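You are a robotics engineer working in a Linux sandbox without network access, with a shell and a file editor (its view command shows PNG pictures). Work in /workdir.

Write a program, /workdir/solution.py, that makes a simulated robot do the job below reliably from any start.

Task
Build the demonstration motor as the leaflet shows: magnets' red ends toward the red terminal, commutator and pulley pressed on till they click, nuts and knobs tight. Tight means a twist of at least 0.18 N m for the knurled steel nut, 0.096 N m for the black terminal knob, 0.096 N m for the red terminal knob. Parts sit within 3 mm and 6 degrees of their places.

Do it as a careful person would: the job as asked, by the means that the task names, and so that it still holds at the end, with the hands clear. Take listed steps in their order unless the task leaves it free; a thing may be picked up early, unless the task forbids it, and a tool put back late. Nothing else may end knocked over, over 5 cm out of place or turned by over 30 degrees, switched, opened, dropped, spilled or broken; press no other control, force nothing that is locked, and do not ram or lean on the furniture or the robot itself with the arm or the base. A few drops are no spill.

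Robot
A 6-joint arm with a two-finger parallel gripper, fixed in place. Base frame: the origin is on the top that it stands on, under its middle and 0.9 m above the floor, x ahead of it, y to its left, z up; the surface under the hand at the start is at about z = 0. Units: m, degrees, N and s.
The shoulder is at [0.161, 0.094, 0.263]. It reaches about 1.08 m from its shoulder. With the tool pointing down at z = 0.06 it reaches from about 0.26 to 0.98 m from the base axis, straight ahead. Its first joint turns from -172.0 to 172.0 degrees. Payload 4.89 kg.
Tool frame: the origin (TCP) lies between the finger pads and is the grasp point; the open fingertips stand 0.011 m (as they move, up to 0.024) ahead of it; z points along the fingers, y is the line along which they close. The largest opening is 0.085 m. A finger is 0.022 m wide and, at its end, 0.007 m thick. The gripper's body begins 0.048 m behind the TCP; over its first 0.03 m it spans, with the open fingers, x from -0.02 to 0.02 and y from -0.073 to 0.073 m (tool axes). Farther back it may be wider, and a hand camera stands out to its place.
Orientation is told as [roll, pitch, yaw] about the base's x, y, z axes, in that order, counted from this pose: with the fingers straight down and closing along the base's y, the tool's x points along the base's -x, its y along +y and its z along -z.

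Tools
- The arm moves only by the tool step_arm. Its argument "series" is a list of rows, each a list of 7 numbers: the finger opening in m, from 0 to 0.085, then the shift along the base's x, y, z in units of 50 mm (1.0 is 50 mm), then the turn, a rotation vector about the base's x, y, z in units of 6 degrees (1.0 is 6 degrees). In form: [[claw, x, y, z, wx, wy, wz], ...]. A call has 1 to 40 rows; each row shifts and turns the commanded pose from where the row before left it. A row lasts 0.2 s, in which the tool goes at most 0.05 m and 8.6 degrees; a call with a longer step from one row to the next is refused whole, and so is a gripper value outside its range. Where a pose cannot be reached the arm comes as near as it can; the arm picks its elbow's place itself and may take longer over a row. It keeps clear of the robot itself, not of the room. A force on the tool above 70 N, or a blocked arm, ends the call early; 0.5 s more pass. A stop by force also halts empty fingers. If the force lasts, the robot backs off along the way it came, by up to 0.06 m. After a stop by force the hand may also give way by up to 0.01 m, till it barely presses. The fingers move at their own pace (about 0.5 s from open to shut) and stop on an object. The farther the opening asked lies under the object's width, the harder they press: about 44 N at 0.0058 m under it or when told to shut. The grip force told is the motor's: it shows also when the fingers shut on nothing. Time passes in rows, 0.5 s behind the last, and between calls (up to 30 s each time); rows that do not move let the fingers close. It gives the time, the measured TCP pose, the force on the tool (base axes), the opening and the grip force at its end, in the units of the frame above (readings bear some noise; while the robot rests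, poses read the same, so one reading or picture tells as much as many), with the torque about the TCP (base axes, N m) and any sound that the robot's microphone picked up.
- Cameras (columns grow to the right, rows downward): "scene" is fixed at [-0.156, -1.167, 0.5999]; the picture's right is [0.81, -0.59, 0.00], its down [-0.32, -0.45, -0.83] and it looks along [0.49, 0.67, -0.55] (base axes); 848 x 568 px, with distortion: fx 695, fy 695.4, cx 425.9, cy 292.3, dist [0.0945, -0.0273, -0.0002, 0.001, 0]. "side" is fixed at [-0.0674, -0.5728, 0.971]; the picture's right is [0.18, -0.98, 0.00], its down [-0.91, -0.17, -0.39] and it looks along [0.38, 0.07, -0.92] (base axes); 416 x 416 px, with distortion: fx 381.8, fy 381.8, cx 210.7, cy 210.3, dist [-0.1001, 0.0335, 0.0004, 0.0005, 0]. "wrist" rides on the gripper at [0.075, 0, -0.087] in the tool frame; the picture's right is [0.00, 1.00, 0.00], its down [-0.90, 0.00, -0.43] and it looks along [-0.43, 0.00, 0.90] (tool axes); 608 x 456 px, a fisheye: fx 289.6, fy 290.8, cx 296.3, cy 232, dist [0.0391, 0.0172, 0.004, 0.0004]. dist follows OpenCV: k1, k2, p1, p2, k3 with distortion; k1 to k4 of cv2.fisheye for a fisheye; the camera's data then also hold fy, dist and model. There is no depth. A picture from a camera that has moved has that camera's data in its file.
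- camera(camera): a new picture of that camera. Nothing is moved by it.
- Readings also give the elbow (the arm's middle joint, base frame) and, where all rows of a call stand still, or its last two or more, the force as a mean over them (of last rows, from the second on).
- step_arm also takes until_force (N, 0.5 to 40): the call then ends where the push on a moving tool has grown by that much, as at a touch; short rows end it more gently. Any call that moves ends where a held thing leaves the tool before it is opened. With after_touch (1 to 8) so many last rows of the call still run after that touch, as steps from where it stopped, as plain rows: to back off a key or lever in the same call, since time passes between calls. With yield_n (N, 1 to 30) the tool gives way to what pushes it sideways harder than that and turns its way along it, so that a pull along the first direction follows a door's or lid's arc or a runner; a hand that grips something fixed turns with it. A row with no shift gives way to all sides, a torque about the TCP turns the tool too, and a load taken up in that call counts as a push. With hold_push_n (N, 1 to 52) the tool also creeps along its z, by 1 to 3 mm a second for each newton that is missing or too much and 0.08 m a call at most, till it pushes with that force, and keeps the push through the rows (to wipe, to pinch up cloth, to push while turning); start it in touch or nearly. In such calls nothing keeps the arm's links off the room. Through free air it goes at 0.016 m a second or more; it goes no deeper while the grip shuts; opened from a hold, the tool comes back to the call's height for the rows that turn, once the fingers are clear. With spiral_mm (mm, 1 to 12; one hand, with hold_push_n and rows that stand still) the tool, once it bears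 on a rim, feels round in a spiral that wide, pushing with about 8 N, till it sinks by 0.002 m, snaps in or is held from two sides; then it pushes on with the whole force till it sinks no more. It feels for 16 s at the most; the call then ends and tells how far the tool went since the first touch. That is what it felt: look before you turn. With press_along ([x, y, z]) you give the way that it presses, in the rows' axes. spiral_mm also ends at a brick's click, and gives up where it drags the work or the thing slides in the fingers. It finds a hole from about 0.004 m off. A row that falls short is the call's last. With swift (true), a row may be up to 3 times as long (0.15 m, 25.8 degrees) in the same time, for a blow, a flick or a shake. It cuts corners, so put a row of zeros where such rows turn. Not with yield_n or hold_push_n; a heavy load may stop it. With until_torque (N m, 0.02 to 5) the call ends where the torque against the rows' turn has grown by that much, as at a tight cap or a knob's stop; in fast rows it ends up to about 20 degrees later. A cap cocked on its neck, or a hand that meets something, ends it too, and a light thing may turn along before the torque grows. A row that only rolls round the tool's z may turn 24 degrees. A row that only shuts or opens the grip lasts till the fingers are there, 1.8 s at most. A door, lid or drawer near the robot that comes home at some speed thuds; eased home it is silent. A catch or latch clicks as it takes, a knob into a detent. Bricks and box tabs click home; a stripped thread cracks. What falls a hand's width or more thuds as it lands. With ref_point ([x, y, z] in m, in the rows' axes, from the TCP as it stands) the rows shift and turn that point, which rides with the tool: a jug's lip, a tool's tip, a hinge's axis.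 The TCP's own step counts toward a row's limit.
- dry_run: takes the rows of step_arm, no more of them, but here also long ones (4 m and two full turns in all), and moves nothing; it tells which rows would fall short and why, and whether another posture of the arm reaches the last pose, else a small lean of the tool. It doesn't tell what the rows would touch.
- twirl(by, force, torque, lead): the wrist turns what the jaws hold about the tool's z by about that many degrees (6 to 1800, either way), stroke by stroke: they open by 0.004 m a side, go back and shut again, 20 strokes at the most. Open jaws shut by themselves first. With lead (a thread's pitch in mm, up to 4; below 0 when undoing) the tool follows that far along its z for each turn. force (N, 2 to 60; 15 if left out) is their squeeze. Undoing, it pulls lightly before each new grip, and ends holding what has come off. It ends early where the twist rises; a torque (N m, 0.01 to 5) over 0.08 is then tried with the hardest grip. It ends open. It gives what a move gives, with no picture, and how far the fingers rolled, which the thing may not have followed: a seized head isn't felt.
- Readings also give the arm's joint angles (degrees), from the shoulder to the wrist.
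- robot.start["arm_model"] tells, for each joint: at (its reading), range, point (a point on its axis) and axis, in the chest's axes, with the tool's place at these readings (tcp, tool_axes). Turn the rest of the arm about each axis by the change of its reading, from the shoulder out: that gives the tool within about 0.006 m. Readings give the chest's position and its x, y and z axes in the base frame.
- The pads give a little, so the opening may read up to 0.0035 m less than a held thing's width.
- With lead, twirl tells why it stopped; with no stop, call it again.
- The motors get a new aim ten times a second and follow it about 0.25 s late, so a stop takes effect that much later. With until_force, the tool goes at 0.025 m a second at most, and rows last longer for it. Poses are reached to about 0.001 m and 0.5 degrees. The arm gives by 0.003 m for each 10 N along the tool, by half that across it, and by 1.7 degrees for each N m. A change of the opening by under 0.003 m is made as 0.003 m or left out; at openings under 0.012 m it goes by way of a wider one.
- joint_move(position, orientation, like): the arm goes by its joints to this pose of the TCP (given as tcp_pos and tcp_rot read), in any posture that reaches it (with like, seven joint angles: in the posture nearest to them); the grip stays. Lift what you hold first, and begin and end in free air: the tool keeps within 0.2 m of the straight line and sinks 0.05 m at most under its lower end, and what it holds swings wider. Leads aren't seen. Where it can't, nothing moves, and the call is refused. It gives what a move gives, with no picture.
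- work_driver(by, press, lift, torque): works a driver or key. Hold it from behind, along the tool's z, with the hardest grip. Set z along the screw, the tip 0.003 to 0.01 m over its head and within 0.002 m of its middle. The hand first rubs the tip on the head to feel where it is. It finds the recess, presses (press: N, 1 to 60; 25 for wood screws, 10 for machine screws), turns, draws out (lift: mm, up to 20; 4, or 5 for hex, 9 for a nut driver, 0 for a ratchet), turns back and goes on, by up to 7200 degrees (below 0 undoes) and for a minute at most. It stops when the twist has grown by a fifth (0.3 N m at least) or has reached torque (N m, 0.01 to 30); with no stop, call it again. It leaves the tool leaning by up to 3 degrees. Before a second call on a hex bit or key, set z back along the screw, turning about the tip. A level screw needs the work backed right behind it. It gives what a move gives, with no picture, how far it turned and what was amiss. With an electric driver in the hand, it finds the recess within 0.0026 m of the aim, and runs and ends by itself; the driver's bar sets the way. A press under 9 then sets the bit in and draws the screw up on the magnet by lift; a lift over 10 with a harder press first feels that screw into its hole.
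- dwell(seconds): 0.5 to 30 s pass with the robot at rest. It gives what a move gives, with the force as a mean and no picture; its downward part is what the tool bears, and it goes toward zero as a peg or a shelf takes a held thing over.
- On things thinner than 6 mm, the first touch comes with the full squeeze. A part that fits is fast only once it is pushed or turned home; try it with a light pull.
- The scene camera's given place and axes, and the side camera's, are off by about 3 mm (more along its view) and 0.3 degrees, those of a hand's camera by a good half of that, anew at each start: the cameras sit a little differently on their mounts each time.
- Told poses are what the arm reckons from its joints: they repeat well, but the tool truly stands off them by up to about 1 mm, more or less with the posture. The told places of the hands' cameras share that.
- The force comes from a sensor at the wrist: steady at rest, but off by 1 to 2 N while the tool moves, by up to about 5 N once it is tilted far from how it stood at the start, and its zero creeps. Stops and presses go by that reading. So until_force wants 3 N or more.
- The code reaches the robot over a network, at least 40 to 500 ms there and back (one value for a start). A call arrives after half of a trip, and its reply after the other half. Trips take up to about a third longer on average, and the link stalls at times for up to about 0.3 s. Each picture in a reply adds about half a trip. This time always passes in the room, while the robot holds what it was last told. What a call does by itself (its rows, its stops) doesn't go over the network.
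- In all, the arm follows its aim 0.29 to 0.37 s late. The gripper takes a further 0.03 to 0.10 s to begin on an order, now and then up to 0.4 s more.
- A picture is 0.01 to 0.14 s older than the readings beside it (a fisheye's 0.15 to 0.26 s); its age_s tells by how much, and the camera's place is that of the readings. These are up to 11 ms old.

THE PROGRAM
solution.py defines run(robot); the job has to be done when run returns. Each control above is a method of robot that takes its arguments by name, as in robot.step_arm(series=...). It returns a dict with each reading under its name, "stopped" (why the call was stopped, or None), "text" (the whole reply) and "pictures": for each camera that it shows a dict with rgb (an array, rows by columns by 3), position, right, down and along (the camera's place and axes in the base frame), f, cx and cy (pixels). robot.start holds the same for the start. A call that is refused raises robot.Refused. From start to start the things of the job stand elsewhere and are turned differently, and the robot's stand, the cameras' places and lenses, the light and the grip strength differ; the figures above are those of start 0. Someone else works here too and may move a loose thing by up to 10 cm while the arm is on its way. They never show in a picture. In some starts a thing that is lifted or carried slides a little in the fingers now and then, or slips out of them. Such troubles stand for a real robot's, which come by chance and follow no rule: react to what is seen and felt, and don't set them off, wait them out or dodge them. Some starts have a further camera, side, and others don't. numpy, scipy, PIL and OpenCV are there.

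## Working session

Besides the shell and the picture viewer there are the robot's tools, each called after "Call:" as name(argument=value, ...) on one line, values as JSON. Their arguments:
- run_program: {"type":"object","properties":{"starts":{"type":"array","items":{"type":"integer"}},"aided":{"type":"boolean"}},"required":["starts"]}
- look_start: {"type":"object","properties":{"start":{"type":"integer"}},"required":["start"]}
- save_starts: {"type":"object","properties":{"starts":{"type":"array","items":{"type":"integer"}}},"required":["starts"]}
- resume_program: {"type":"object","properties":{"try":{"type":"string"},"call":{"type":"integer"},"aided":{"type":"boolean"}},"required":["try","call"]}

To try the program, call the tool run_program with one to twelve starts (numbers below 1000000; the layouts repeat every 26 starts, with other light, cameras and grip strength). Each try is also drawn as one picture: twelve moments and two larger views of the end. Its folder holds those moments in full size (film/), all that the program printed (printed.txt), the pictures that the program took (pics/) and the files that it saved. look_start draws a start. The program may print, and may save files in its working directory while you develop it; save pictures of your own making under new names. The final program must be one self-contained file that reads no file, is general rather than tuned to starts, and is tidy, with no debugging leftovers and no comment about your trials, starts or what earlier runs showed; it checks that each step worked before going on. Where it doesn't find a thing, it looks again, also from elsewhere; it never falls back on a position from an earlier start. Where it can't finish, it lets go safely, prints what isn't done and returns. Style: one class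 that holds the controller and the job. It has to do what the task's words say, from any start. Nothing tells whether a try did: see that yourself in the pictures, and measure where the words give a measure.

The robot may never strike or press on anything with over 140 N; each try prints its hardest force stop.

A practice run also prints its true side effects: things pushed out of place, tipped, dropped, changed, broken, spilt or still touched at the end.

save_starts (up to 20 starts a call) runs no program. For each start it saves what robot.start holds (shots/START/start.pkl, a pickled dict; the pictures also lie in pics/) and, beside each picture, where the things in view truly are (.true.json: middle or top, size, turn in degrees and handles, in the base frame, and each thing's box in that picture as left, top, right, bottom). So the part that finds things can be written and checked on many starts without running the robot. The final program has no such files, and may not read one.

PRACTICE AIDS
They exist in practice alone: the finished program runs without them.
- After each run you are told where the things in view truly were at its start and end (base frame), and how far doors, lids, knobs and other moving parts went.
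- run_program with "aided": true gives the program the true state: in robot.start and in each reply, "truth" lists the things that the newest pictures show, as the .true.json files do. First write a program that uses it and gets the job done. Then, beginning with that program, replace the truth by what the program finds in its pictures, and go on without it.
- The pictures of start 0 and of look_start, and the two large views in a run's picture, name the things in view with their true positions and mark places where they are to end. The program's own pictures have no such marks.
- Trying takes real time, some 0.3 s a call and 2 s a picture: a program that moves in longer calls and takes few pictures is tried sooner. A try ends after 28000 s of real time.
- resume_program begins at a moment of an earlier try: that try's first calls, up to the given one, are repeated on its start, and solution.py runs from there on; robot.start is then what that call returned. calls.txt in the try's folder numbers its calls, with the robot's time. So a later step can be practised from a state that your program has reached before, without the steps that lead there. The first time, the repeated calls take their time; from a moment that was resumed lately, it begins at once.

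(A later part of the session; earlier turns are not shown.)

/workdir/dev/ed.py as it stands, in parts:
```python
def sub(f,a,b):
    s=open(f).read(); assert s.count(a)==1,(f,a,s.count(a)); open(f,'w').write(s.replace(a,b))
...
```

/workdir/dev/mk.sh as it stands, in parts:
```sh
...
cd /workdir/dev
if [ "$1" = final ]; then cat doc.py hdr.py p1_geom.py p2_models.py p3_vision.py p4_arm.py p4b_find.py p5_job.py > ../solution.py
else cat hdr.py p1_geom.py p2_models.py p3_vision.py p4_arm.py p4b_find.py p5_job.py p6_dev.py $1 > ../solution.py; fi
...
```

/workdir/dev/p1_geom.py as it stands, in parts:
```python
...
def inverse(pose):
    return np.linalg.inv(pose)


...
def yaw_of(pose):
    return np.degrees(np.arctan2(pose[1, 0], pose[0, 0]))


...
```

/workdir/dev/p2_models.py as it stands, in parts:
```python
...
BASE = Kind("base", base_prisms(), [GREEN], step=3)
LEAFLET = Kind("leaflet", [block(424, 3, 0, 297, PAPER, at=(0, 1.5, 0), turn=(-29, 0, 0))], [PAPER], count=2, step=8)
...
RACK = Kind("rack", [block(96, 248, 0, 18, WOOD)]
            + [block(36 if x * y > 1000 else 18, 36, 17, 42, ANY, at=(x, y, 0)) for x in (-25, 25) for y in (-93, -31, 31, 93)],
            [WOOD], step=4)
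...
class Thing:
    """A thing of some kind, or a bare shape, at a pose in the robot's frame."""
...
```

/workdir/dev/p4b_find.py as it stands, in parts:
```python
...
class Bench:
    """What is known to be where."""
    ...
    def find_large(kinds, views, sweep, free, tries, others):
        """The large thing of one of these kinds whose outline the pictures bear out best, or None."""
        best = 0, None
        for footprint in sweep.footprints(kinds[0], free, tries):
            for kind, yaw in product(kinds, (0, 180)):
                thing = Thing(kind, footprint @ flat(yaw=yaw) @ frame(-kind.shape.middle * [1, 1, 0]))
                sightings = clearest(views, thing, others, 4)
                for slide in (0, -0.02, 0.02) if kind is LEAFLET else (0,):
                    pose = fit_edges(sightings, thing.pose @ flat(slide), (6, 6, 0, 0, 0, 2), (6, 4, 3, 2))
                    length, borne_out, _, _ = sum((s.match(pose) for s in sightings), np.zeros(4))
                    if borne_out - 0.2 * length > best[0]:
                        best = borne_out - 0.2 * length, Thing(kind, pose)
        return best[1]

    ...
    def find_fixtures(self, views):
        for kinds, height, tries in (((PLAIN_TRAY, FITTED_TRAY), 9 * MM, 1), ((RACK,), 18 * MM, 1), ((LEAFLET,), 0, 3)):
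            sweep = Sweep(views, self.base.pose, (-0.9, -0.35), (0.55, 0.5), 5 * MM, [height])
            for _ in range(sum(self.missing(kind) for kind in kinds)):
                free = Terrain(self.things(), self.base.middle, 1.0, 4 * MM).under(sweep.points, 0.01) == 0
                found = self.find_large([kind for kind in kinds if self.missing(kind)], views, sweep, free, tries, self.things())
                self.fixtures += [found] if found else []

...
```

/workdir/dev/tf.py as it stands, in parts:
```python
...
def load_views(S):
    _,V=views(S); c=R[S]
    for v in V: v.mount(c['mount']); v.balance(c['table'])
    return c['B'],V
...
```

```bash
cd /workdir/dev; sed -n 1,380p p5_job.py
```

```text
# ---------------------------------------------------------------- the leaflet's steps

class Step:
    """One part going to its place, in the base's frame (mm).

    at: where its underside is when it is let go. rims: the heights at which it would be caught if it missed.
    on_shaft, pressed: it is threaded on the rotor's shaft, pushed till it clicks. swing: it goes in tipped back by this
    angle and is then stood up. tight: the height to which it is then screwed down, and the twist (N m) that it needs.
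    """

    def __init__(self, name, kind, at, rims, yaw=0, on_shaft=False, pressed=False, swing=0, tight=None):
        self.name, self.kind, self.on_shaft, self.pressed, self.swing = name, kind, on_shaft, pressed, swing
        self.pose = flat(*np.multiply(at, MM), yaw)
        self.rim = (rims[0] - at[2]) * MM
        self.slack = min(2.5, (rims[-1] - at[2]) / 2) * MM
        self.thread, self.twist = ((at[2] - tight[0]) * MM, tight[1]) if tight else (0, 0)
        self.part, self.spun = None, 0


def leaflet_steps():
    return [Step("bearing cup", CUP, (0, 0, 20), [26.2]),
            Step("first pole shoe", SHOE, (29, 0, 20), [26.2]),
            Step("second pole shoe", SHOE, (-29, 0, 20), [26.2], yaw=180),
            Step("first magnet", MAGNET, (74, 0, 38), [42.2]),
            Step("second magnet", MAGNET, (-74, 0, 38), [42.2]),
            Step("rotor", ROTOR, (0, 0, 24), [40]),
            Step("commutator", COMMUTATOR, (0, 0, 72), [142], on_shaft=True, pressed=True),
            Step("first brush holder", BRUSH, (*BRUSH_PLACES[0], 20), [30.2], yaw=BRUSH_ANGLE, swing=4),
            Step("second brush holder", BRUSH, (*BRUSH_PLACES[1], 20), [30.2], yaw=BRUSH_ANGLE + 180, swing=4),
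            Step("first pillar", PILLAR, (0, 52, 20), [121.5]),
            Step("second pillar", PILLAR, (0, -52, 20), [121.5]),
            Step("bridge", BRIDGE, (0, 0, 98), [142, 121.5], on_shaft=True),
            Step("flanged bush", BUSH, (0, 0, 99), [142, 106], on_shaft=True),
            Step("first nut", NUT, (0, 52, 110.5), [121.5], tight=(106, 0.18)),
            Step("second nut", NUT, (0, -52, 110.5), [121.5], tight=(106, 0.18)),
            Step("pulley", PULLEY, (0, 0, 132), [142], on_shaft=True, pressed=True),
            Step("red knob", RED_KNOB, (96, -48, 34.2), [39.7], tight=(28, 0.096)),
            Step("black knob", BLACK_KNOB, (-96, -48, 34.2), [39.7], tight=(28, 0.096))]


Plan = namedtuple("Plan", "cost part width grasp hold gap goal")


class Setback(Exception):
    """Something went otherwise than planned, and the step has to be taken up again."""


# ---------------------------------------------------------------- the controller and the job

class MotorBuilder:
    ATTEMPTS = 12
    GAZE = np.array([-0.2, 0.0, 0.98])
    BACK_OFF = frame((0, 0, -0.035))
    HOVER, CLEARANCE = 0.012, 0.02
    GIVE = 0.0003
    TURNS, FIRMLY = 6, 1.7
    PICK_GAPS, DROP_GAPS = (12 * MM, 7 * MM), (8 * MM, 4 * MM)
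    UNSEEN = Shape([block(2400, 1400, 0, 120, ANY), block(2400, 500, 0, 280, ANY, at=(0, 430, 0))], step=200)
    SURVEY = np.array([(-0.25, -0.17, 0), (-0.05, -0.19, 0), (0.15, -0.19, 0), (0.33, -0.08, 0), (0.3, 0.2, 0),
                       (0.11, 0.14, 0), (-0.09, 0.14, 0), (-0.28, 0.24, 0), (-0.25, 0.03, 0)])
    SLIDES = np.array([frame((x * MM, 0, z * MM), (0, turn, 0)) for x in np.arange(-7, 7.1, 0.5)
                       for z in np.arange(-2, 10.1, 0.5) for turn in (-8, -4, 0, 4, 8)])

    def __init__(self, robot):
        self.robot, self.reading, self.opening = robot, robot.start, FULLY_OPEN
        self.steps, self.bench = leaflet_steps(), Bench()
        self.mount, self.bias, self.table = np.zeros(6), np.zeros(3), TABLE_COLOUR
        self.held = self.hold = self.outline = self.width = None
        self.free_force, self.heard = np.zeros(3), ""
        self.lost, self.failed = [], []

    def say(self, text):
        print(f"{self.reading['time']:5.0f} s  {text}")

    # ------------------------------------------------------------ the job

    def build(self):
        todo = list(self.steps)
        try:
            self.persist(self.take_stock)
            while todo:
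                self.persist(self.carry_out, todo[0])
                self.say(f"{todo.pop(0).name}: done")
            todo = self.out_of_place()
        except Setback as setback:
            self.say(f"giving up: {setback}")
        self.withdraw()
        self.say("not done: " + ", ".join(step.name for step in todo) if todo else "the motor is built")

    def persist(self, action, *arguments):
        for _ in range(self.ATTEMPTS):
            try:
                return action(*arguments)
            except Setback as setback:
                self.say(setback)
        raise Setback("too many setbacks")

    def carry_out(self, step):
        if step.part is None:
            self.bring(step)
        if step.twist:
            self.screw_down(step)

    def bring(self, step):
        if self.held:
            self.set_down()
        for _ in range(4):
            parts = self.candidates(step.kind)
            seated = [part for part in parts if self.sits(part, step) and not step.pressed]
            if seated:
                self.bench.loose.remove(seated[0])
                return self.record(step)
            plan = self.direct_plan(parts, step)
            if plan:
                break
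            plan = self.staging_plan(parts)
            self.say(f"moving the {step.kind.name} to where it can be taken better")
            self.pick(plan)
            self.set_down()
        else:
            raise Setback(f"no way found to take the {step.kind.name} to its place")
        self.pick(plan)
        gap = self.insert(step, inverse(self.bench.base.pose) @ plan.goal)
        self.record(step)
        self.release(gap)
        if not self.stands(step.part) and not step.pressed:
            self.take_back(step)
            raise Setback(f"the {step.name} isn't in its place")

    def record(self, step):
        step.part, step.spun = Thing(step.kind, self.bench.base.pose @ step.pose), 0
        self.bench.built.append(step.part)

    def take_back(self, step):
        self.bench.built.remove(step.part)
        self.lost.append(step.part.middle)
        step.part = None

    def sits(self, part, step):
        place = Thing(step.kind, self.bench.base.pose @ step.pose)
        return norm(part.middle - place.middle) < 2.5 * MM and step.kind.angle_between(part.pose, place.pose) < 5

    def out_of_place(self):
        """Looks the motor over and returns the steps whose parts aren't seen where they belong."""
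        views = self.look_round(self.bench.base.middle, 0.09, 0.24)
        self.locate_base(views)
        return [step for step in self.steps if not self.bench.confirms(step.part, views)]

    def withdraw(self):
        for action in (self.set_down, self.stand_clear):
            try:
                action()
            except Setback as setback:
                self.say(setback)

    def stand_clear(self):
        self.travel(self.viewpoint(self.tool[:3, 3] * [1, 1, 0], 0.36), self.opening)

    # ------------------------------------------------------------ looking

    def look(self):
        """A picture of the hand's camera. The tool's readings are brought into line with the camera's place."""
        view = View(self.robot.camera(camera="wrist")["pictures"]["wrist"], self.reading["width"])
        view.mount(self.mount)
        view.balance(self.table)
        self.bias += (view.tool - self.tool)[:3, 3]
        return view

    def viewpoint(self, point, distance, roll=0):
        """A free pose from which the hand's camera looks down on a point, as nearly as asked."""
        leans = [np.eye(4)] + [flat(yaw=way) @ frame(turn=(lean, 0, 0)) for lean in (12, 24, 36, 48) for way in range(0, 360, 45)]
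        tools = np.array([lean @ flat(yaw=yaw) @ HAND_DOWN for lean in leans for yaw in range(0, 360, 15)] * 6)
        farther = np.repeat([0, -0.04, 0.03, 0.06, 0.1, 0.15], len(tools) // 6)
        tools[:, :3, 3] = point - dot(tools[:, :3, :3], (CAMERA[:3, 3] + (distance + farther[:, None]) * self.GAZE)[:, None])
        posture, terrain = Posture(tools), self.overview()
        cost = lean_of(tools) / 15 + np.abs(farther) / 0.03 + np.abs(posture.roll - roll) / 40 + self.mistrust(tools)
        order = np.argsort(cost)
        for tool in tools[order[((posture.leeway > 0.02) & terrain.clears(posture))[order]]]:
            if terrain.headroom(tool[None], self.probes(FULLY_OPEN), 0.02)[0] > self.CLEARANCE:
                return tool
        return None

    def look_at(self, points, distance, rolls=(0,)):
        """Pictures of those of the points that the camera can be brought over."""
        views = []
        for point, roll in product(points, rolls):
            tool = self.viewpoint(point, distance, roll)
            if tool is not None:
                self.travel(tool, FULLY_OPEN)
                views.append(self.look())
        return views

    def look_round(self, point, radius, distance):
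        first = np.random.default_rng(round(self.reading["time"])).uniform(0, 90)
        return self.look_at([point + apply(flat(yaw=first + yaw), (radius, 0, 0)) for yaw in range(0, 360, 90)], distance)

    def take_stock(self):
        """Finds the base, how the hand's camera sits, the furniture and the parts."""
        bench = self.bench = Bench()
        views = self.find_base()
        views += self.look_at([bench.base.middle], 0.25, rolls=(80, 0, -80))
        pose = fit_edges([Sighting(bench.base, view) for view in views], bench.base.pose, (4, 4, 0, 0, 0, 2),
                         (6, 4, 3, 2, 2, 1.5), mount=self.mount)
        bench.move_base(pose)
        bench.fixtures.pop()
        bench.find_fixtures(views)
        self.survey(views)

    def find_base(self):
        """Finds the base from high up and returns the pictures that show it. The rest of the bench counts as filled."""
        rough = [View(picture, self.reading["width"] if name == "wrist" else None)
                 for name, picture in self.robot.start["pictures"].items()]
        for view in rough:
            view.balance(table_colour([view], np.zeros(3), 1.0))
        for bearing in (0, -60, 60):
            for guess in Sweep(rough, np.eye(4), (-1.1, -1.1), (1.1, 1.1), 6 * MM, [0.02]).footprints(BASE, True, 2):
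                guess = guess @ flat(yaw=180 * (inverse(guess)[1, 3] > 0))
                self.bench.fixtures.append(Thing(self.UNSEEN, guess))
                views = self.look_at(apply(guess, [(x, 0, 0) for x in (-0.35, 0, 0.3)]), 0.43)
                unseen = self.bench.fixtures.pop()
                self.table = table_colour(views, guess[:3, 3], 0.4) if views else TABLE_COLOUR
                for view in views:
                    view.balance(self.table)
                self.bench.base = self.bench.find_base(views, guess)
                if self.bench.base:
                    self.bench.fixtures.append(unseen)
                    return views
            rough += self.look_at([apply(flat(yaw=bearing), (0.6, 0, 0))], 0.5)
        raise Setback("the base wasn't found")

    def survey(self, views=(), offset=(0, 0, 0)):
        views = [*views, *self.look_at(apply(self.bench.base.pose, self.SURVEY + offset), 0.27)]
        self.bench.review(views)
        self.bench.find_parts(views, self.bench.LOW, self.bench.HIGH, np.arange(0.008, 0.05, 0.009))

    def search(self, point, reach, distance):
        """Looks round a point, brings what is known there up to date and returns the parts newly found."""
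        level = min(point[2], self.overview(unseen=False).under(point, 0.02))
        views = self.look_round(np.r_[point[:2], level], distance / 3, distance)
        self.locate_base(views)
        self.bench.review(views)
        known = len(self.bench.loose)
        centre = apply(inverse(self.bench.base.pose), point)[:2]
        top = Terrain(self.bench.built, point, reach, 4 * MM).heights.max()
        self.bench.find_parts(views, centre - reach, centre + reach, np.arange(0.008, max(top + 0.02, 0.05), 0.009))
        return self.bench.loose[known:]

    def candidates(self, kind):
        """The loose parts of a kind, once whatever was lost from sight has been looked for."""
        while self.lost:
            self.search(self.lost.pop(), 0.15, 0.23)
        for offset in ((0, 0, 0), (0.06, 0.05, 0), (-0.06, -0.05, 0)):
            for part in [part for part in self.bench.loose if part.kind is kind and part.doubtful]:
                if part in self.bench.loose:
                    self.inspect(part)
            parts = [part for part in self.bench.loose if part.kind is kind]
            if parts:
                return parts
            self.survey(offset=offset)
        raise Setback(f"no {kind.name} was found")

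    def inspect(self, part):
        """Finds a part anew from close by."""
        self.bench.loose.remove(part)
        found = self.search(part.middle, 0.03, 0.16)
        for thing in found:
            thing.doubtful = False
        if not found:
            self.search(part.middle, 0.15, 0.23)

    def locate_base(self, views):
        """Follows the base, and the rotor on it. Returns whether the base was seen."""
        base = self.bench.base
        others = self.bench.things(but=base) + [self.held] * bool(self.held)
        sightings = [Sighting(base, view, others) for view in views if norm((view.eye - base.middle)[:2]) < 0.2]
        pose = fit_edges(sightings, shifted(base.pose, -UP * base.pose[2, 3]), (2, 2, 0.5, 0, 0, 1), (5, 3, 2, 1.5))
        if likeness(sightings, pose)[0] < 0.3:
            return False
        self.bench.move_base(pose)
        return True

    def locate_rotor(self, views):
        """Till the bush holds it, the rotor leans as it likes. Returns where its top is."""
        parts = {part.kind: part for part in self.bench.built}
        rotor, upright = parts[ROTOR], self.bench.base.pose @ next(step.pose for step in self.steps if step.kind is ROTOR)
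        others = self.bench.things(but=rotor) + [self.held] * bool(self.held)
        sightings = [Sighting(rotor, view, others) for view in views]
        most = 1 if BUSH in parts else 3 if BRIDGE in parts else 7
        poses = np.array([upright @ frame(turn=(x, y, 0)) for x, y in product(np.arange(-most, most + 0.1, 1 / 3), repeat=2)])
        starts = poses[np.argsort(-sum(sighting.scan(upright, poses) for sighting in sightings))[:4]]
        fits = [fit_edges(sightings, start, (0.5, 0.5, 0.3, 1, 1, 0), (3, 2, 1.5), hinge=np.zeros(3)) for start in starts]
        rotor.pose = max(fits, key=lambda pose: support(sightings, pose))
        if COMMUTATOR in parts:
            parts[COMMUTATOR].pose = rotor.pose @ flat(z=(parts[COMMUTATOR].pose - rotor.pose)[2, 3])
        return apply(rotor.pose, UP * ROTOR.shape.high[2])

    def stands(self, part):
        """Whether a part that has just been let go is seen to be in its place."""
        views = [self.look()]
        for roll in (-60, 60, None):
            self.locate_base(views)
            if part.kind in (ROTOR, COMMUTATOR):
                self.locate_rotor(views)
            if self.bench.confirms(part, views):
                return True
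            views += self.look_at([part.middle], 0.17, [roll]) if roll else []
        return False

    def follow(self, view):
        """Finds how the held part has slid in the fingers."""
        part, tool = self.held, view.tool
        part.pose = tool @ inverse(self.hold)
        sighting = Sighting(Thing(self.outline, part.pose), view, self.bench.things(), held=True)
        slid = tool @ self.SLIDES @ inverse(tool) @ part.pose
        starts = [part.pose, *slid[np.argsort(-sighting.scan(part.pose, slid))[:6]]]
        fits = [fit_edges([sighting], start, (2, 0.5, 2, 0.5, 2, 0.5), (2.5, 2, 1.5, 1), tool[:3, :3]) for start in starts]
        pose = fits[np.argmax([sighting.snugness(fit) + 0.08 * (fit is fits[0]) for fit in fits])]
        if norm(apply(pose, part.shape.points) - apply(part.pose, part.shape.points)).max() > 1.4 * MM:
            part.pose, self.hold = pose, inverse(pose) @ tool

    # ------------------------------------------------------------ planning

    def mistrust(self, tools):
        """A fine for poses like those that have led to nothing."""
        return sum((4.0 * (norm(tools[:, :3, 3] - tool[:3, 3]) < 0.07) * (dot(tools[:, :3, :3], tool[:3, :3]).sum(1) > 2.9)
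                    for tool in self.failed), np.zeros(len(tools)))

    def rate(self, part, poses, holds, widths, gaps, most_lean):
        """For a part at each pose and each hold on it: what it costs to have the hand there, and how far it can open."""
        terrain, overview = Terrain(self.bench.things(but=part), poses[0][:3, 3]), self.overview(but=part)
        costs, openings = np.full((len(poses), len(holds)), np.inf), np.zeros((len(poses), len(holds)))
        for pose, cost, opening in zip(poses, costs, openings):
            tools, itself = pose @ holds, Terrain([Thing(part.kind, pose)], pose[:3, 3], 0.14)
            backed, posture = tools @ self.BACK_OFF, Posture(tools)
            leeway = np.minimum(posture.leeway, Posture(shifted(backed, UP * 0.03)).leeway)
            able = (lean_of(tools) < most_lean) & (leeway > 0.002) & overview.clears(posture)
            for width, (rank, gap) in product(np.unique(widths), enumerate(gaps)):
                some = np.flatnonzero(able & (widths == width) & (cost > 1.5 * rank))
                room = terrain.room(tools[some], (width, width + gap))
                some, room = some[room > 0], room[room > 0]
                room = np.minimum(room, terrain.room(backed[some], [width + gap])) * itself.room(backed[some], [width + gap], 1)
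                fine = np.array([np.inf, 4, 1.5, 0])[room] + 1.5 * rank
                better = fine < cost[some]
                cost[some[better]], opening[some[better]] = fine[better], gap
            cost += 0.08 * lean_of(tools) + 80 * (0.03 - leeway).clip(0) + 0.004 * np.abs(posture.roll) + self.mistrust(tools)
        return costs, openings

    def plan(self, part, choices, pick_lean, drop_lean, most):
        """The best way to take a part so that it can be let go at a goal of the first list that allows it, or None."""
        grasps = grasps_of(part.kind)
        (picks,), (gaps,) = self.rate(part, [part.pose], grasps.tool, grasps.width, self.PICK_GAPS, pick_lean)
        picks += grasps.cost
        order = np.argsort(picks)
        families, firsts = np.unique(grasps.family[order], return_index=True)
        taken = order[firsts][np.searchsorted(families, grasps.family)]
        some = np.flatnonzero(np.isfinite(picks[taken]) & (grasps.skew == 0))
        for goals in choices if len(some) else ():
            drops = self.rate(part, goals, grasps.tool[some], grasps.width[some], self.DROP_GAPS, drop_lean)[0]
            totals = drops + picks[taken[some]]
            goal, drop = np.unravel_index(totals.argmin(), totals.shape)
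            pick = taken[some[drop]]
            hold = grasps.tool[grasps.family[pick] if grasps.skew[pick] else pick]
            if totals[goal, drop] < most:
                return Plan(totals[goal, drop], part, grasps.width[pick], grasps.tool[pick], hold, gaps[pick],
                            goals[goal] @ grasps.tool[some[drop]] @ inverse(hold))
        return None

    def direct_plan(self, parts, step):
        """The best way to take one of these parts straight to its place, or None."""
        goals = [self.bench.base.pose @ step.pose @ flip for flip in step.kind.flips]
        drop_lean = 10 if step.pressed else 60 if step.kind is ROTOR else 25
        parts = [part for part in parts if part.kind.tilt(part.pose) < 5 or part.kind is ROTOR]
        for pick_lean, most in ((16, 7), (70, 18)):
            plans = [plan for part in parts if (plan := self.plan(part, [goals], pick_lean, drop_lean, most))]
            if plans:
                return min(plans, key=lambda plan: plan.cost)
        return None
```

```bash
cd /workdir/dev; sed -n 381,750p p5_job.py
```

```text
    def clear_spot(self, part):
        """A place on the bench with room round it, easy to reach."""
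        spots = apply(self.bench.base.pose, np.mgrid[-0.26:0.36:0.02, -0.27:-0.1:0.02, 0:1].reshape(3, -1).T) * [1, 1, 0]
        terrain = self.overview(but=part, unseen=False)
        room = sum(terrain.under(spots, margin) == 0 for margin in (0.03, 0.05, 0.07, 0.09, 0.12))
        leeway = Posture(np.array([frame(spot, (0, 0, polar(frame(spot))[0])) @ HAND_DOWN for spot in spots])).leeway
        return spots[np.argmax(room + 30 * leeway.clip(max=0.12) - norm(spots - part.middle))]

    def resting_places(self, part):
        """Lists of poses on the clear bench: in each rest or tipped so as to sink into it, the most upright first.
        A part that lies is best stood up later if its top points at the robot."""
        kind, spot = part.kind, self.clear_spot(part)
        for rest, angle in product(sorted(kind.rests, key=kind.tilt), (0, 14, 28, 55)):
            poses = [flat(*spot, yaw) @ pose @ flip for pose in (kind.leanings(rest, angle) if angle else [rest])
                     for flip in kind.flips for yaw in range(0, 360, 360 if kind.round and abs(pose[2, 2]) > 0.99 else 30)]
            yield from filter(None, ([pose for pose in poses if pose[:3, 2] @ unit(spot) < -0.7], poses))

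    def staging_plan(self, parts):
        """A way to bring one of these parts to the clear bench, as nearly upright as may be."""
        for part in sorted(parts, key=lambda part: part.kind.tilt(part.pose)):
            plan = self.plan(part, self.resting_places(part), 70, 70, 18)
            if plan:
                return plan
        for part in parts:
            part.doubtful = True
        raise Setback(f"the {parts[0].kind.name} can't be taken where it lies")

    # ------------------------------------------------------------ handling

    def pick(self, plan):
        part = plan.part
        self.travel(shifted(part.pose @ plan.grasp @ self.BACK_OFF, UP * 0.03), plan.width + plan.gap)
        self.lost += [thing.middle for thing in self.bench.review([self.look()])]
        if self.lost:
            raise Setback("something isn't where it was")
        tool = part.pose @ plan.grasp
        if self.feel(tool @ self.BACK_OFF, tool, force=6) and norm((self.tool - tool)[:3, 3]) > 2 * MM:
            self.abandon(part, tool, "the hand met something")
        self.set_fingers(0)
        if abs(self.reading["width"] - plan.width) > 2.5 * MM:
            self.set_fingers(plan.width + plan.gap)
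            self.abandon(part, tool, "the fingers didn't close on it as they should")
        self.bench.loose.remove(part)
        self.held, self.hold, self.width, self.heard = part, plan.hold, plan.width, ""
        resting = part.kind.tilt(part.pose) < 5 and np.array_equal(plan.hold, plan.grasp)
        if not resting:
            self.move(shifted(self.tool, UP * 0.012), pace=0.005)
        view = self.look()
        sighting = Sighting(part, view, self.bench.things(), held=True)
        if resting:
            part.pose = fit_edges([sighting], part.pose, (2, 2, 0, 0, 0, 0 if part.kind.round else 2), (5, 4, 3, 2, 1.5))
        else:
            part.pose = fit_edges([sighting], part.pose, (2, 1, 1, 2, 3, 2), (6, 4, 3, 2, 1.5), view.tool[:3, :3])
        self.hold, self.outline = inverse(part.pose) @ view.tool, Outline(sighting, part.pose)

    def abandon(self, part, tool, why):
        self.failed.append(tool)
        part.doubtful = True
        self.feel(self.tool @ self.BACK_OFF, force=15)
        raise Setback(f"taking the {part.kind.name}: {why}")

    def carrying(self, goal, lift):
        """The tool's pose that has the held part so far over a pose in the base's frame."""
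        return shifted(self.bench.base.pose @ goal, UP * lift) @ self.hold

    def lift_over(self, goal):
        return (self.held.middle - apply(self.bench.base.pose @ goal, self.held.shape.middle))[2]

    def take_aim(self, step, goal):
        """Looks at the base and the held part. Returns how far the fingers can open once it is in its place."""
        view = self.look()
        self.free_force = self.force
        self.follow(view)
        if not self.locate_base([view]) and not self.find_moved_base([view]):
            raise Setback("the base isn't where it was")
        nearly = shifted(self.bench.base.pose @ goal, UP * 2.5 * MM)
        costs, gaps = self.rate(self.held, [nearly], self.hold[None], np.array([self.width]), self.DROP_GAPS, 70)
        if np.isinf(costs[0, 0]):
            raise Setback(f"as the {step.kind.name} is held, the hand has no room at its place")
        return gaps[0, 0]

    def find_moved_base(self, views):
        found = self.bench.find_base(views, self.bench.base.pose)
        if found:
            self.bench.move_base(found.pose)
        return bool(found)

    def insert(self, step, goal):
        """Takes the held part to its place. Returns how far the fingers can open there."""
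        entry = turned(goal, step.pose[:3, 1] * step.swing, step.pose[:3, 3])
        hover = step.rim + self.HOVER * (2 if step.on_shaft else 1)
        self.travel(self.carrying(entry, hover), land=False)
        if self.lift_over(entry) > hover + 0.015:
            self.take_aim(step, goal)
            self.move(self.carrying(entry, self.lift_over(entry)))
        for _ in range(4):
            self.feel(self.carrying(entry, hover), force=8)
            gap = self.take_aim(step, goal)
            if self.thread(step, goal) if step.on_shaft else self.approach(step, entry):
                if self.lower(step, entry):
                    self.finish(step, goal)
                    return gap
            self.say(f"the {step.name} didn't go in")
            self.move(shifted(self.tool, UP * (hover - self.lift_over(entry))), pace=0.01)
        raise Setback(f"the {step.name} won't go in as it is held")

    def approach(self, step, goal):
        self.move(self.carrying(goal, step.rim + 6 * MM), pace=0.01)
        return True

    def thread(self, step, goal):
        """Slips the held part over the shaft's top, wherever that leans, and brings the shaft upright with it."""
        views = []
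        for side in (1, -1):
            self.move(shifted(self.carrying(goal, step.rim + 2 * self.HOVER), side * 0.04 * unit(self.tool[:3, 1] * [1, 1, 0])))
            views.append(self.look())
        self.follow(views[-1])
        self.locate_base(views)
        aside = (self.locate_rotor(views) - self.bench.base.pose[:3, 3]) * [1, 1, 0]
        self.move(shifted(self.carrying(goal, step.rim + 0.01), aside), shifted(self.carrying(goal, step.rim + 0.005), aside), pace=0.01)
        self.feel(shifted(self.carrying(goal, step.rim - 6 * MM), aside), force=4)
        if self.lift_over(goal) > step.rim - 3 * MM:
            if not any(part.kind is BRIDGE for part in self.bench.built):
                return False
            self.spiral()
        else:
            self.move(self.carrying(goal, self.lift_over(goal)), pace=0.003)
        return True

    def lower(self, step, goal):
        """Lets the held part down till it bears, feeling for the way in where it is caught. Returns whether it is in."""
        for spirals_left in (2, 1, 0):
            self.feel(shifted(self.tool, -UP * (self.lift_over(goal) + 8 * MM)))
            self.follow(self.look())
            if self.lift_over(goal) < step.slack + 2 * MM * step.pressed:
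                return True
            if spirals_left:
                self.spiral()
        return False

    def spiral(self):
        self.send(self.still(3), hold_push_n=10, spiral_mm=4, press_along=[0, 0, -1])
        self.ease_off()

    def finish(self, step, goal):
        """Stands up a part that went in tipped, and presses on one that has to click."""
        if step.swing:
            self.ease_off()
            self.move(self.carrying(goal, 1.5 * MM), pace=0.002)
            self.feel(self.carrying(goal, -5 * MM))
        for push in (28, 36, 44, None) if step.pressed else ():
            if "snap" in self.heard or "click" in self.heard:
                break
            if push is None:
                self.ease_off()
                raise Setback(f"the {step.name} didn't click")
            self.send(self.still(8), hold_push_n=push, press_along=[0, 0, -1])

    def ease_off(self):
        push = (self.force - self.free_force)[2]
        if push > 2:
            self.move(shifted(self.tool, UP * self.GIVE * (push - 1)))

    def release(self, gap):
        self.ease_off()
        self.held = None
        self.set_fingers(self.width + gap)
        self.move(self.tool @ self.BACK_OFF)

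    def set_down(self):
        """Puts the held part, if any, on the clear bench, as nearly upright as the hold allows."""
        part = self.held
        if not part:
            return
        spins = np.array([flat(yaw=spin) for spin in range(0, 360, 10 if part.kind.round else 360)])
        for goals in self.resting_places(part):
            costs, gaps = self.rate(part, goals, spins @ self.hold, np.full(len(spins), self.width), self.PICK_GAPS, 70)
            which, spin = np.unravel_index(costs.argmin(), costs.shape)
            if costs[which, spin] < 14:
                goal, gap = goals[which] @ spins[spin], gaps[which, spin]
                self.travel(shifted(goal, UP * self.CLEARANCE) @ self.hold)
                break
        else:
            goal, gap = part.kind.grounded(part.pose), self.PICK_GAPS[0]
        self.free_force = self.force
        self.follow(self.look())
        self.feel(shifted(goal, UP * 0.01) @ self.hold, shifted(goal, -UP * 8 * MM) @ self.hold, force=4)
        part.doubtful = True
        self.bench.loose.append(part)
        self.release(gap)

    def free_stroke(self, step):
        """Where the hand can grip a part on its thread, and how far it can turn from there without meeting anything."""
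        width, point, _ = step.kind.pinches[0]
        place = self.bench.base.pose @ step.pose
        tools = np.array([place @ flat(0, 0, point[2] - 4 * MM + tip_reach(width), -yaw) @ HAND_DOWN for yaw in range(0, 360, 5)])
        tools = tools[np.argsort(Posture(tools).roll)]
        terrain = Terrain(self.bench.things(but=step.part), place[:3, 3])
        room = terrain.room(shifted(tools, -UP * step.thread), (width, width + 0.011)) * (Posture(tools).leeway > 0.002)
        for needed, least in ((3, 90), (2, 45), (1, 20)):
            runs = np.split(np.arange(len(tools)), np.flatnonzero(room < needed))
            run = max(runs, key=len)[1:]
            if 5 * (len(run) - 1) >= least:
                return tools[run[0]], 5 * (len(run) - 1)
        raise Setback(f"the hand has no room to turn the {step.name}")

    def screw_down(self, step):
        """Runs a nut or knob down with quick strokes, then lets the wrist feel its way to the twist that is wanted."""
        width, pitch = step.kind.pinches[0][0], step.thread / self.TURNS
        top, stroke = self.free_stroke(step)

        def start():
            return shifted(top, -UP * pitch * min(step.spun / 360, self.TURNS))

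        self.travel(start() @ self.BACK_OFF, width + 0.01)
        self.feel(start(), force=6)
        self.move(start())
        while (free := min(stroke, 360 * (self.TURNS - 0.6) - step.spun)) > 20:
            self.opening = width - 3 * MM
            stiff = self.send(self.still(1) + self.roll_rows(-free, pitch), until_torque=0.8 * step.twist)
            step.spun = 360 * (self.TURNS - 0.6) if stiff else step.spun + free
            self.roll_back(top, width)
        for _ in range(1 + 720 // min(stroke, 160)):
            self.move(start())
            self.reading = self.robot.twirl(by=min(stroke, 160), force=15, torque=self.FIRMLY * step.twist, lead=pitch / MM)
            step.spun, why = step.spun + min(stroke, 160), self.reading["stopped"] or ""
            if "torque asked for" in why or "nothing" in why:
                break
            self.roll_back(top, width)
        self.opening = width + 0.01
        self.move(self.tool @ self.BACK_OFF)
        self.check_seat(step)
        if "torque asked for" not in why:
            raise Setback(f"the {step.name} isn't tight yet")

    def roll_back(self, start, width):
        self.opening = width + 0.01
        self.send(self.still(1) + self.roll_rows(Posture(self.tool).roll - Posture(start).roll))

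    def roll_rows(self, angle, pitch=0):
        """Rows that roll the tool about its own axis, against the clock as seen from behind it, along a thread."""
        count, back = int(abs(angle) / 23.5) + 1, -self.tool[:3, 2]
        return [[self.opening, *(back * pitch * angle / 360 / count / 0.05).tolist(), *(back * angle / count / 6).tolist()]] * count

    def check_seat(self, step):
        view = self.look()
        self.locate_base([view])
        seat = shifted(self.bench.base.pose @ step.pose, -UP * step.thread)
        sightings = [Sighting(step.part, view, self.bench.things(but=step.part))]
        fits = [fit_edges(sightings, shifted(seat, UP * lift), (0.3, 0.3, 1, 0, 0, 0), (3, 2, 1.5)) for lift in (0, 3 * MM, 6 * MM)]
        step.part.pose = max(fits, key=lambda pose: support(sightings, pose))
        if not self.stands(step.part):
            self.take_back(step)
            raise Setback(f"the {step.name} isn't on its thread")
        if (step.part.pose - seat)[2, 3] > 2.5 * MM:
            raise Setback(f"the {step.name} isn't down on its seat")

    # ------------------------------------------------------------ moving

    @property
    def tool(self):
        pose = frame(self.reading["tcp_pos"] + self.bias)
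        pose[:3, :3] = Rotation.from_euler("xyz", self.reading["tcp_rot"], degrees=True).as_matrix()
        return pose @ HAND_DOWN

    @property
    def force(self):
        return np.array(self.reading.get("mean force", self.reading["force"]))

    def rows(self, poses, pace, start=None):
        """Rows that lead the tool through these poses; a pose given twice makes it pause."""
        rows, last = [], self.tool if start is None else start
        for pose in poses:
            shift, turn = (pose - last)[:3, 3], turn_between(last, pose)
            count = int(max(norm(shift) / pace, norm(turn) / 8.5)) + 1
            rows += [[self.opening, *(shift / count / 0.05).tolist(), *(turn / count / 6).tolist()]] * count
            last = pose
        return rows

    def still(self, count):
        return [[self.opening, 0, 0, 0, 0, 0, 0]] * count

    def send(self, rows, **options):
        """Runs rows and returns whether something stopped them."""
        for first in range(0, len(rows), 40):
            self.reading = self.robot.step_arm(series=rows[first:first + 40], **options)
            self.heard += str(self.reading.get("heard", ""))
            if self.held:
                self.held.pose = self.tool @ inverse(self.hold)
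                if "left the tool" in (self.reading["stopped"] or "") or self.reading["width"] < 2.5 * MM:
                    part, self.held = self.held, None
                    self.lost.append(part.middle)
                    raise Setback(f"the {part.kind.name} slipped out of the fingers")
            if self.reading["stopped"]:
                return True
        return False

    def move(self, *poses, pace=0.02):
        if self.send(self.rows(poses, pace) + self.still(1)):
            raise Setback("the hand was stopped on its way")

    def feel(self, *poses, force=5):
        """Moves gently till something is touched, and returns whether it was."""
        return self.send(self.rows(poses, 0.005), until_force=force)

    def set_fingers(self, opening):
        self.opening = float(np.clip(opening, 0, FULLY_OPEN))
        self.send(self.still(2))

    def overview(self, but=None, unseen=True):
        """The whole bench as a coarse terrain; with unseen, nowhere lower than a part that hasn't been found."""
        terrain = Terrain(self.bench.things(but), Posture.SHOULDER, 1.2, 4 * MM)
        missing = [kind for kind in PARTS if self.bench.missing(kind) > bool(self.held and self.held.kind is kind)]
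        if unseen and but is None:
            terrain.heights = terrain.heights.clip(max((kind.shape.high[2] + 0.01 for kind in missing), default=0))
        return terrain

    def probes(self, opening):
        """Points on the hand and on what it holds, in the tool frame."""
        if self.held:
            return np.vstack([*hand_probes(round(self.width / MM)), apply(inverse(self.hold), self.held.shape.probes)])
        return np.vstack([*hand_probes(round(self.reading["width"] / MM)), *hand_probes(round(opening / MM))])

    def route(self, goal, opening):
        """Poses that lead to a place over the goal, above everything on the bench and within the arm's reach."""
        start, terrain, probes = self.tool, self.overview(), self.probes(opening)
        spared = min(0, Posture(start).leeway - 0.004)
        for (pace, margin), detour in product(((0.04, 0.02), (0.015, 0.005)), detours(start, goal, 150)):
            poses = arc(start, goal, detour, pace)
            lack = (self.CLEARANCE - terrain.headroom(poses, probes, margin)).clip(0)
            along = np.r_[0, np.cumsum(norm(np.diff(poses[:, :3, 3], axis=0)))]
            poses[:, 2, 3] += (lack - np.abs(along[:, None] - along)).max(1)
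            posture = Posture(poses)
            if posture.leeway.min() < spared or np.abs(np.diff(posture.roll)).max() > 90 or not terrain.clears(posture).all():
                continue
            if posture.leeway.min() > 0.015 or self.reaches([*poses[::1 + len(poses) // 36], poses[-1], goal]):
                return poses
        self.failed.append(goal)
        raise Setback("the arm has no way there")

    def reaches(self, poses):
        rows = [[self.opening, *((b - a)[:3, 3] / 0.05).tolist(), *(turn_between(a, b) / 6).tolist()]
                for a, b in zip([self.tool, *poses], poses)]
        return not self.robot.dry_run(series=rows).get("would fall short")

    def travel(self, goal, opening=0, land=True):
        """Rises, swings over the bench and comes down on the goal. An empty hand takes the opening on its way."""
        poses = self.route(goal, opening)
        goal = goal if land else poses[-1]
        rows = self.rows([poses[0], poses[0]], 0.02)
        self.opening = 0.0 if self.held else float(opening)
        rows += self.rows([*poses[1:], poses[-1]], 0.049, poses[0]) + self.rows([goal, goal], 0.02, poses[-1])
        if self.send(rows):
            self.failed.append(goal)
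            self.lost.append(self.tool[:3, 3])
            raise Setback("the hand was stopped on its way")
        if norm((self.tool - goal)[:3, 3]) > 5 * MM:
            self.failed.append(goal)
            raise Setback("the arm fell short")


def run(robot):
    MotorBuilder(robot).build()
```

```bash
cd /workdir/dev; cat lib.py rl.py tall.py tplan.py ed.py; cat t6.py
```

```text
import sys,time,pickle,os
for _f in ('hdr','p1_geom','p2_models','p3_vision','p4_arm','p4b_find','p5_job'):
    exec(compile(open('/workdir/dev/%s.py'%_f).read(),'/workdir/dev/'+_f+'.py','exec'))
from tl import save,tile,plane,Cam,load
from lib import *
import glob,json
from PIL import Image
np.set_printoptions(precision=2,suppress=True,linewidth=200)
KN={k.name:k for k in PARTS+[BASE,LEAFLET,PLAIN_TRAY,FITTED_TRAY,RACK,PEDESTAL]}
class Run:
    def __init__(s,name):
        s.d=glob.glob('/workdir/runs/*'+name)[-1] if not os.path.isdir('/workdir/runs/'+name) else '/workdir/runs/'+name
        s.S={p['n']:p for p in pickle.load(open(s.d+'/states.pkl','rb'))}; s.files=sorted(glob.glob(s.d+'/pics/*wrist*.png'),key=lambda f:int(os.path.basename(f).split('_')[0]))
        s.off=len(s.files)-max(s.S)
    def view(s,n):
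        p=s.S[n]; pic=dict(p['meta'],rgb=np.array(Image.open(s.files[n-1+s.off]).convert('RGB'))); v=View(pic,p['width']); v.picture=pic; v.mount(p['mount']); v.balance(p['table']); return v
    def bench(s,n):
        b=Bench(); b.fixtures=[]; T=[Thing(KN[k] if k else MotorBuilder.UNSEEN,P) for k,P in s.S[n]['things']]
        for t in T:
            if t.kind is BASE: b.base=t
            elif t.kind in PARTS: (b.built if any(st.kind is t.kind and norm((t.middle-Thing(t.kind,b.base.pose@st.pose).middle)[:2])<.008 for st in leaflet_steps()) else b.loose).append(t)
            else: b.fixtures.append(t)
        return b
    def held(s,n):
        h=s.S[n]['held']; return h and Thing(KN[h[0]],h[1])
    def M(s,n):
        class R: pass
        r=R(); T=s.S[n]['tool']; r.start=dict(tcp_pos=T[:3,3],tcp_rot=Rotation.from_matrix((T@HAND_DOWN)[:3,:3]).as_euler('xyz',degrees=True),width=s.S[n]['width'],time=0); M=MotorBuilder(r); M.bench=s.bench(n); M.mount=s.S[n]['mount']; M.table=s.S[n]['table']; return M
    def show(s,n,around=None,size=None,z=1.5):
        v=s.view(n); b=s.bench(n); T=[t for t in b.things() if t.kind and t.kind is not PEDESTAL]+[s.held(n)]*bool(s.held(n))
        if around is None: lo=np.zeros(2); dim=tuple(int(k) for k in v.size*z)
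        else: lo=v.project(around)-size/z/2; dim=(size,size)
        im=cv2.warpAffine((255*(v.picture['rgb']/255.)**.75).astype(np.uint8),np.array([[z,0,-lo[0]*z],[0,z,-lo[1]*z]]),dim,flags=cv2.INTER_CUBIC)
        for t in T:
            e=Sighting(t,v,[o for o in T if o is not t],held=True).edges(t.pose,2)
            for p in ((v.project(e[0])-lo)*z if e else []):
                if abs(p).max()<3000: cv2.circle(im,tuple(int(q*16) for q in p),8,(255,0,255),-1,cv2.LINE_AA,4)
        cv2.putText(im,str(n),(4,16),0,.55,(255,255,0),2); return im
from tp import *
G=[]; old=Bench.identify
def ident(s,*a):
    g=old(s,*a); G.append(g); return g
Bench.identify=ident
F=pickle.load(open('furn.pkl','rb'))
for S in map(int,sys.argv[1:]):
    B,V=load_views(S); b=Bench(); b.base=Thing(BASE,B); t0=time.time(); b.find_fixtures(V); G.clear()
    pickle.dump([(t.kind.name,t.pose) for t in b.fixtures[1:]],open('/tmp/furn%d.pkl'%S,'wb'))
    print(S,[(t.kind.name[:6],*((inverse(B)@t.pose)[:2,3]*1000).round().tolist(),round(float(yaw_of(inverse(B)@t.pose)),1)) for t in b.fixtures[1:]])
    b.find_parts(V,b.LOW,b.HIGH,np.arange(0.008, 0.05, 0.009)); T=truth(S); line='   %.0fs '%(time.time()-t0); sc={id(g.thing):g.score for g in G}
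    for t in b.loose:
        m=min(T,key=lambda o:norm(o.middle-t.middle)); d=norm(m.middle-t.middle); line+='%s %.2f'%(t.kind.name[-4:],sc[id(t)])
        ok=m.kind is t.kind and d<.003 and abs(uptilt(t)-min(m.tilt,180-m.tilt))<6 and (m.tilt>3 or t.kind.angle_between(t.pose,m.pose)<6)
        if t.kind in (PULLEY,RED_KNOB) and d>.02: line+=' t%.0f'%uptilt(t)
        elif not ok: line+=' BAD(%s d%.0f t%.0f/%.0f a%.0f)'%(m.kind.name[-4:],d*1000,uptilt(t),m.tilt,t.kind.angle_between(t.pose,m.pose))
        line+=', '
    rej=[g for g in G if g.thing and g.thing not in b.loose and g.score>.4 and not b.overlaps(g.thing)]
    print(line,'MISSING' if len(b.loose)<18 else '',[k.name for k in PARTS if b.missing(k)],'rej',[(g.thing.kind.name[-4:],round(float(g.score),2)) for g in rej],flush=True)
    pickle.dump([(t.kind.name,t.pose) for t in b.loose],open('/tmp/loose%d.pkl'%S,'wb'))
from tp import *
KN={k.name:k for k in PARTS}
class R: pass
for S in map(int,sys.argv[1:]):
    b,V=bench(S); b.loose=[Thing(KN[n],p) for n,p in pickle.load(open('/tmp/loose%d.pkl'%S,'rb'))]
    r=R(); r.start=pickle.load(open('/workdir/shots/%d/start.pkl'%(S%26),'rb')); M=MotorBuilder(r); M.bench=b; t00=time.time(); out=[]
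    for st in M.steps:
        parts=[p for p in b.loose if p.kind is st.kind]; t0=time.time()
        if not parts: out.append(st.name+' MISSING'); b.built.append(Thing(st.kind,b.base.pose@st.pose)); st.part=b.built[-1]; continue
        p=M.direct_plan(parts,st); tag=''
        if not p:
            try: p=M.staging_plan(parts); tag='STAGE(t%.0f>%.0f)'%(st.kind.tilt(p.part.pose),st.kind.tilt(p.goal))
            except Setback: pass
        if p: part=p.part; out.append('%s %s%.1f l%.0f/%.0f g%.0f %.1fs'%(st.name[-5:],tag,p.cost,lean_of(part.pose@p.grasp),lean_of(p.goal@p.hold),p.gap*1000,time.time()-t0))
        else: part=parts[0]; out.append(st.name+' NO PLAN')
        b.loose.remove(part); M.record(st)
        if st.twist:
            try: out[-1]+=' stroke %d'%M.free_stroke(st)[1]
            except Setback as e: out[-1]+=' NOSTROKE'
    print(S,'%.0fs'%(time.time()-t00),'; '.join(out))
def sub(f,a,b):
    s=open(f).read(); assert s.count(a)==1,(f,a,s.count(a)); open(f,'w').write(s.replace(a,b))
def cut(f,a,b,new):
    s=open(f).read(); assert s.count(a)==1,(f,a,s.count(a)); i=s.index(a); j=s.index(b,i+1) if b else len(s); open(f,'w').write(s[:i]+new+s[j:])
from tp import *
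KN={k.name:k for k in PARTS}
class R: pass
S=41; kind=BUSH
b,V=bench(S); b.loose=[Thing(KN[n],p) for n,p in pickle.load(open('/tmp/loose%d.pkl'%S,'rb'))]
r=R(); r.start=pickle.load(open('/workdir/shots/%d/start.pkl'%(S%26),'rb')); M=MotorBuilder(r); M.bench=b
part=[t for t in b.loose if t.kind is kind][0]; g=grasps_of(kind); tools=part.pose@g.tool
P=Posture(tools); backed=tools@M.BACK_OFF; lw=np.minimum(P.leeway,Posture(shifted(backed,UP*.03)).leeway); ov=M.overview(but=part)
a=lean_of(tools)<70; print(a.sum()); a&=lw>.002; print('reach',a.sum(),lean_of(tools[a]).min()); c=a&ov.clears(P); print('clears',c.sum())
ter=Terrain(b.things(but=part),part.pose[:3,3]); i=np.flatnonzero(a&(g.width==g.width[0])); w=g.width[0]
for gap in (.012,.007):
    room=ter.room(tools[i],(w,w+gap)); print(gap,np.bincount(room),np.bincount(room[c[i]]))
    pr=hand_probes(round((w+gap)/MM)); h0=ter.headroom(tools[i],pr[0],.0015); h1=ter.headroom(tools[i],pr[1],.004)
    o=np.argsort(-np.minimum(h0,h1))[:5]; print(h0[o]*1000,h1[o]*1000,lean_of(tools[i[o]]),lw[i[o]],(inverse(b.base.pose)@tools[i[o]])[:,:3,2].round(2))
print([(t.kind.name,(inverse(b.base.pose)@t.pose)[:3,3].round(3),round(yaw_of(inverse(b.base.pose)@t.pose),1)) for t in b.fixtures])
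for S in (28,31,33,35,39,45,46,48,49,50):
    b,V=bench(S); print(S,[((inverse(b.base.pose)@t.pose)[:2,3].round(3),round(yaw_of(inverse(b.base.pose)@t.pose),1)) for t in b.fixtures if t.kind in (RACK,)])
```

```bash
cd /workdir/dev; cat tp.py; python3 - <<'E'
from ed import *
sub('p4b_find.py','for slide in (0, -0.02, 0.02) if kind is LEAFLET else (0,):','for slide in {LEAFLET: (0, -0.02, 0.02), RACK: (0, -0.008, 0.008)}.get(kind, (0,)):')
E
cat > t8.py <<'E'
from tp import *
for S in map(int,sys.argv[1:]):
    B,V=load_views(S); b=Bench(); b.base=Thing(BASE,B); t0=time.time(); b.find_fixtures(V)
    print(S,[(t.kind.name[:6],*((inverse(B)@t.pose)[:2,3]*1000).round().tolist(),round(float(yaw_of(inverse(B)@t.pose)),1)) for t in b.fixtures[1:]],flush=True)
E
(python3 t8.py 28 31 33 35 39 41 &  python3 t8.py 45 46 48 49 50; wait)
```

```text
from tf import *
FK={k.name:k for k in (PLAIN_TRAY,FITTED_TRAY,RACK,LEAFLET)}
def bench(S):
    B,V=load_views(S); b=Bench(); b.base=Thing(BASE,B); b.fixtures+=[Thing(FK[n],p) for n,p in pickle.load(open('/tmp/furn%d.pkl'%S,'rb'))]; return b,V
def uptilt(t): return min(tilt_of(t.pose@f) for f in t.kind.flips)
if __name__=='__main__':
  for S in map(int,sys.argv[1:]):
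    b,V=bench(S); t0=time.time(); DEBUG.clear(); b.find_parts(V,b.LOW,b.HIGH,[.008,.017,.026,.035,.046]); T=truth(S); line='%d %.0fs n%d '%(S,time.time()-t0,len(DEBUG)); sc={id(g.thing):g.score for g in DEBUG}; errs=[]
    for t in b.loose:
        m=min(T,key=lambda o:norm(o.middle-t.middle)); d=norm(m.middle-t.middle); line+='%s %.2f'%(t.kind.name[-4:],sc[id(t)])
        ok=m.kind is t.kind and d<.003 and abs(uptilt(t)-min(m.tilt,180-m.tilt))<6 and (m.tilt>3 or t.kind.angle_between(t.pose,m.pose)<6)
        if t.kind in (PULLEY,RED_KNOB) and d>.02: line+=' t%.0f'%uptilt(t)
        elif not ok: line+=' BAD(%s d%.0f t%.0f/%.0f a%.0f)'%(m.kind.name[-4:],d*1000,uptilt(t),m.tilt,t.kind.angle_between(t.pose,m.pose))
        line+=', '
    rej=[g for g in DEBUG if g.thing and g.thing not in b.loose and g.score>.4 and not b.overlaps(g.thing)]
    print(line,'MISSING' if len(b.loose)<18 else '',[k.name for k in PARTS if b.missing(k)],'rej',[(g.thing.kind.name[-4:],round(float(g.score),2)) for g in rej])
    pickle.dump([(t.kind.name,t.pose) for t in b.loose],open('/tmp/loose%d.pkl'%S,'wb'))
28 [('tray', -212.0, 35.0, 0.0), ('tray w', 221.0, 22.0, -1.3), ('rack', -378.0, 30.0, -179.9), ('leafle', 2.0, 208.0, 0.1), ('leafle', -616.0, 209.0, -0.2)]
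45 [('tray', -212.0, 35.0, -0.0), ('tray w', 245.0, 5.0, -6.2), ('rack', -379.0, 30.0, 179.9), ('leafle', 2.0, 208.0, 0.0), ('leafle', -616.0, 209.0, -0.3)]
46 [('tray', -208.0, 18.0, 179.7), ('tray w', 227.0, 45.0, -2.9), ('rack', -379.0, 30.0, -180.0), ('leafle', 2.0, 208.0, 0.1), ('leafle', -616.0, 208.0, -0.2)]
31 [('tray', -226.0, 28.0, 1.2), ('tray w', 212.0, 35.0, -0.2), ('rack', -379.0, 30.0, -0.1), ('leafle', 2.0, 208.0, -0.0), ('leafle', -617.0, 209.0, -0.4)]
48 [('tray', -212.0, 35.0, 0.0), ('tray w', 222.0, 25.0, -2.9), ('rack', -379.0, 30.0, -179.7), ('leafle', 7.0, 207.0, -0.2), ('leafle', -616.0, 209.0, -0.1)]
33 [('tray', -223.0, 19.0, -1.9), ('tray w', 217.0, 41.0, -3.9), ('rack', -379.0, 30.0, -0.1), ('leafle', -615.0, 209.0, -0.1), ('leafle', 11.0, 208.0, 0.0)]
35 [('tray', -212.0, 35.0, -0.0), ('tray w', 239.0, 30.0, 1.0), ('rack', -379.0, 30.0, 180.0), ('leafle', -12.0, 208.0, 0.1), ('leafle', -618.0, 209.0, -0.2)]
49 [('tray', -217.0, 26.0, -0.2), ('tray w', 212.0, 35.0, -0.1), ('rack', -379.0, 30.0, -179.8), ('leafle', -616.0, 209.0, -0.1), ('leafle', 12.0, 208.0, -0.0)]
50 [('tray', -212.0, 35.0, 0.1), ('tray w', 204.0, 32.0, 3.0), ('rack', -378.0, 30.0, 0.0), ('leafle', 2.0, 209.0, 0.0), ('leafle', -616.0, 209.0, -0.2)]
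39 [('tray', -198.0, 41.0, 1.0), ('tray w', 212.0, 35.0, -0.1), ('rack', -378.0, 30.0, 180.0), ('leafle', -616.0, 209.0, -0.3), ('leafle', 11.0, 208.0, -0.0)]
41 [('tray', -226.0, 30.0, 4.5), ('tray w', 231.0, -3.0, 0.7), ('rack', -378.0, 30.0, 179.9), ('leafle', 28.0, 203.0, 0.8), ('leafle', -616.0, 209.0, -0.5)]
```

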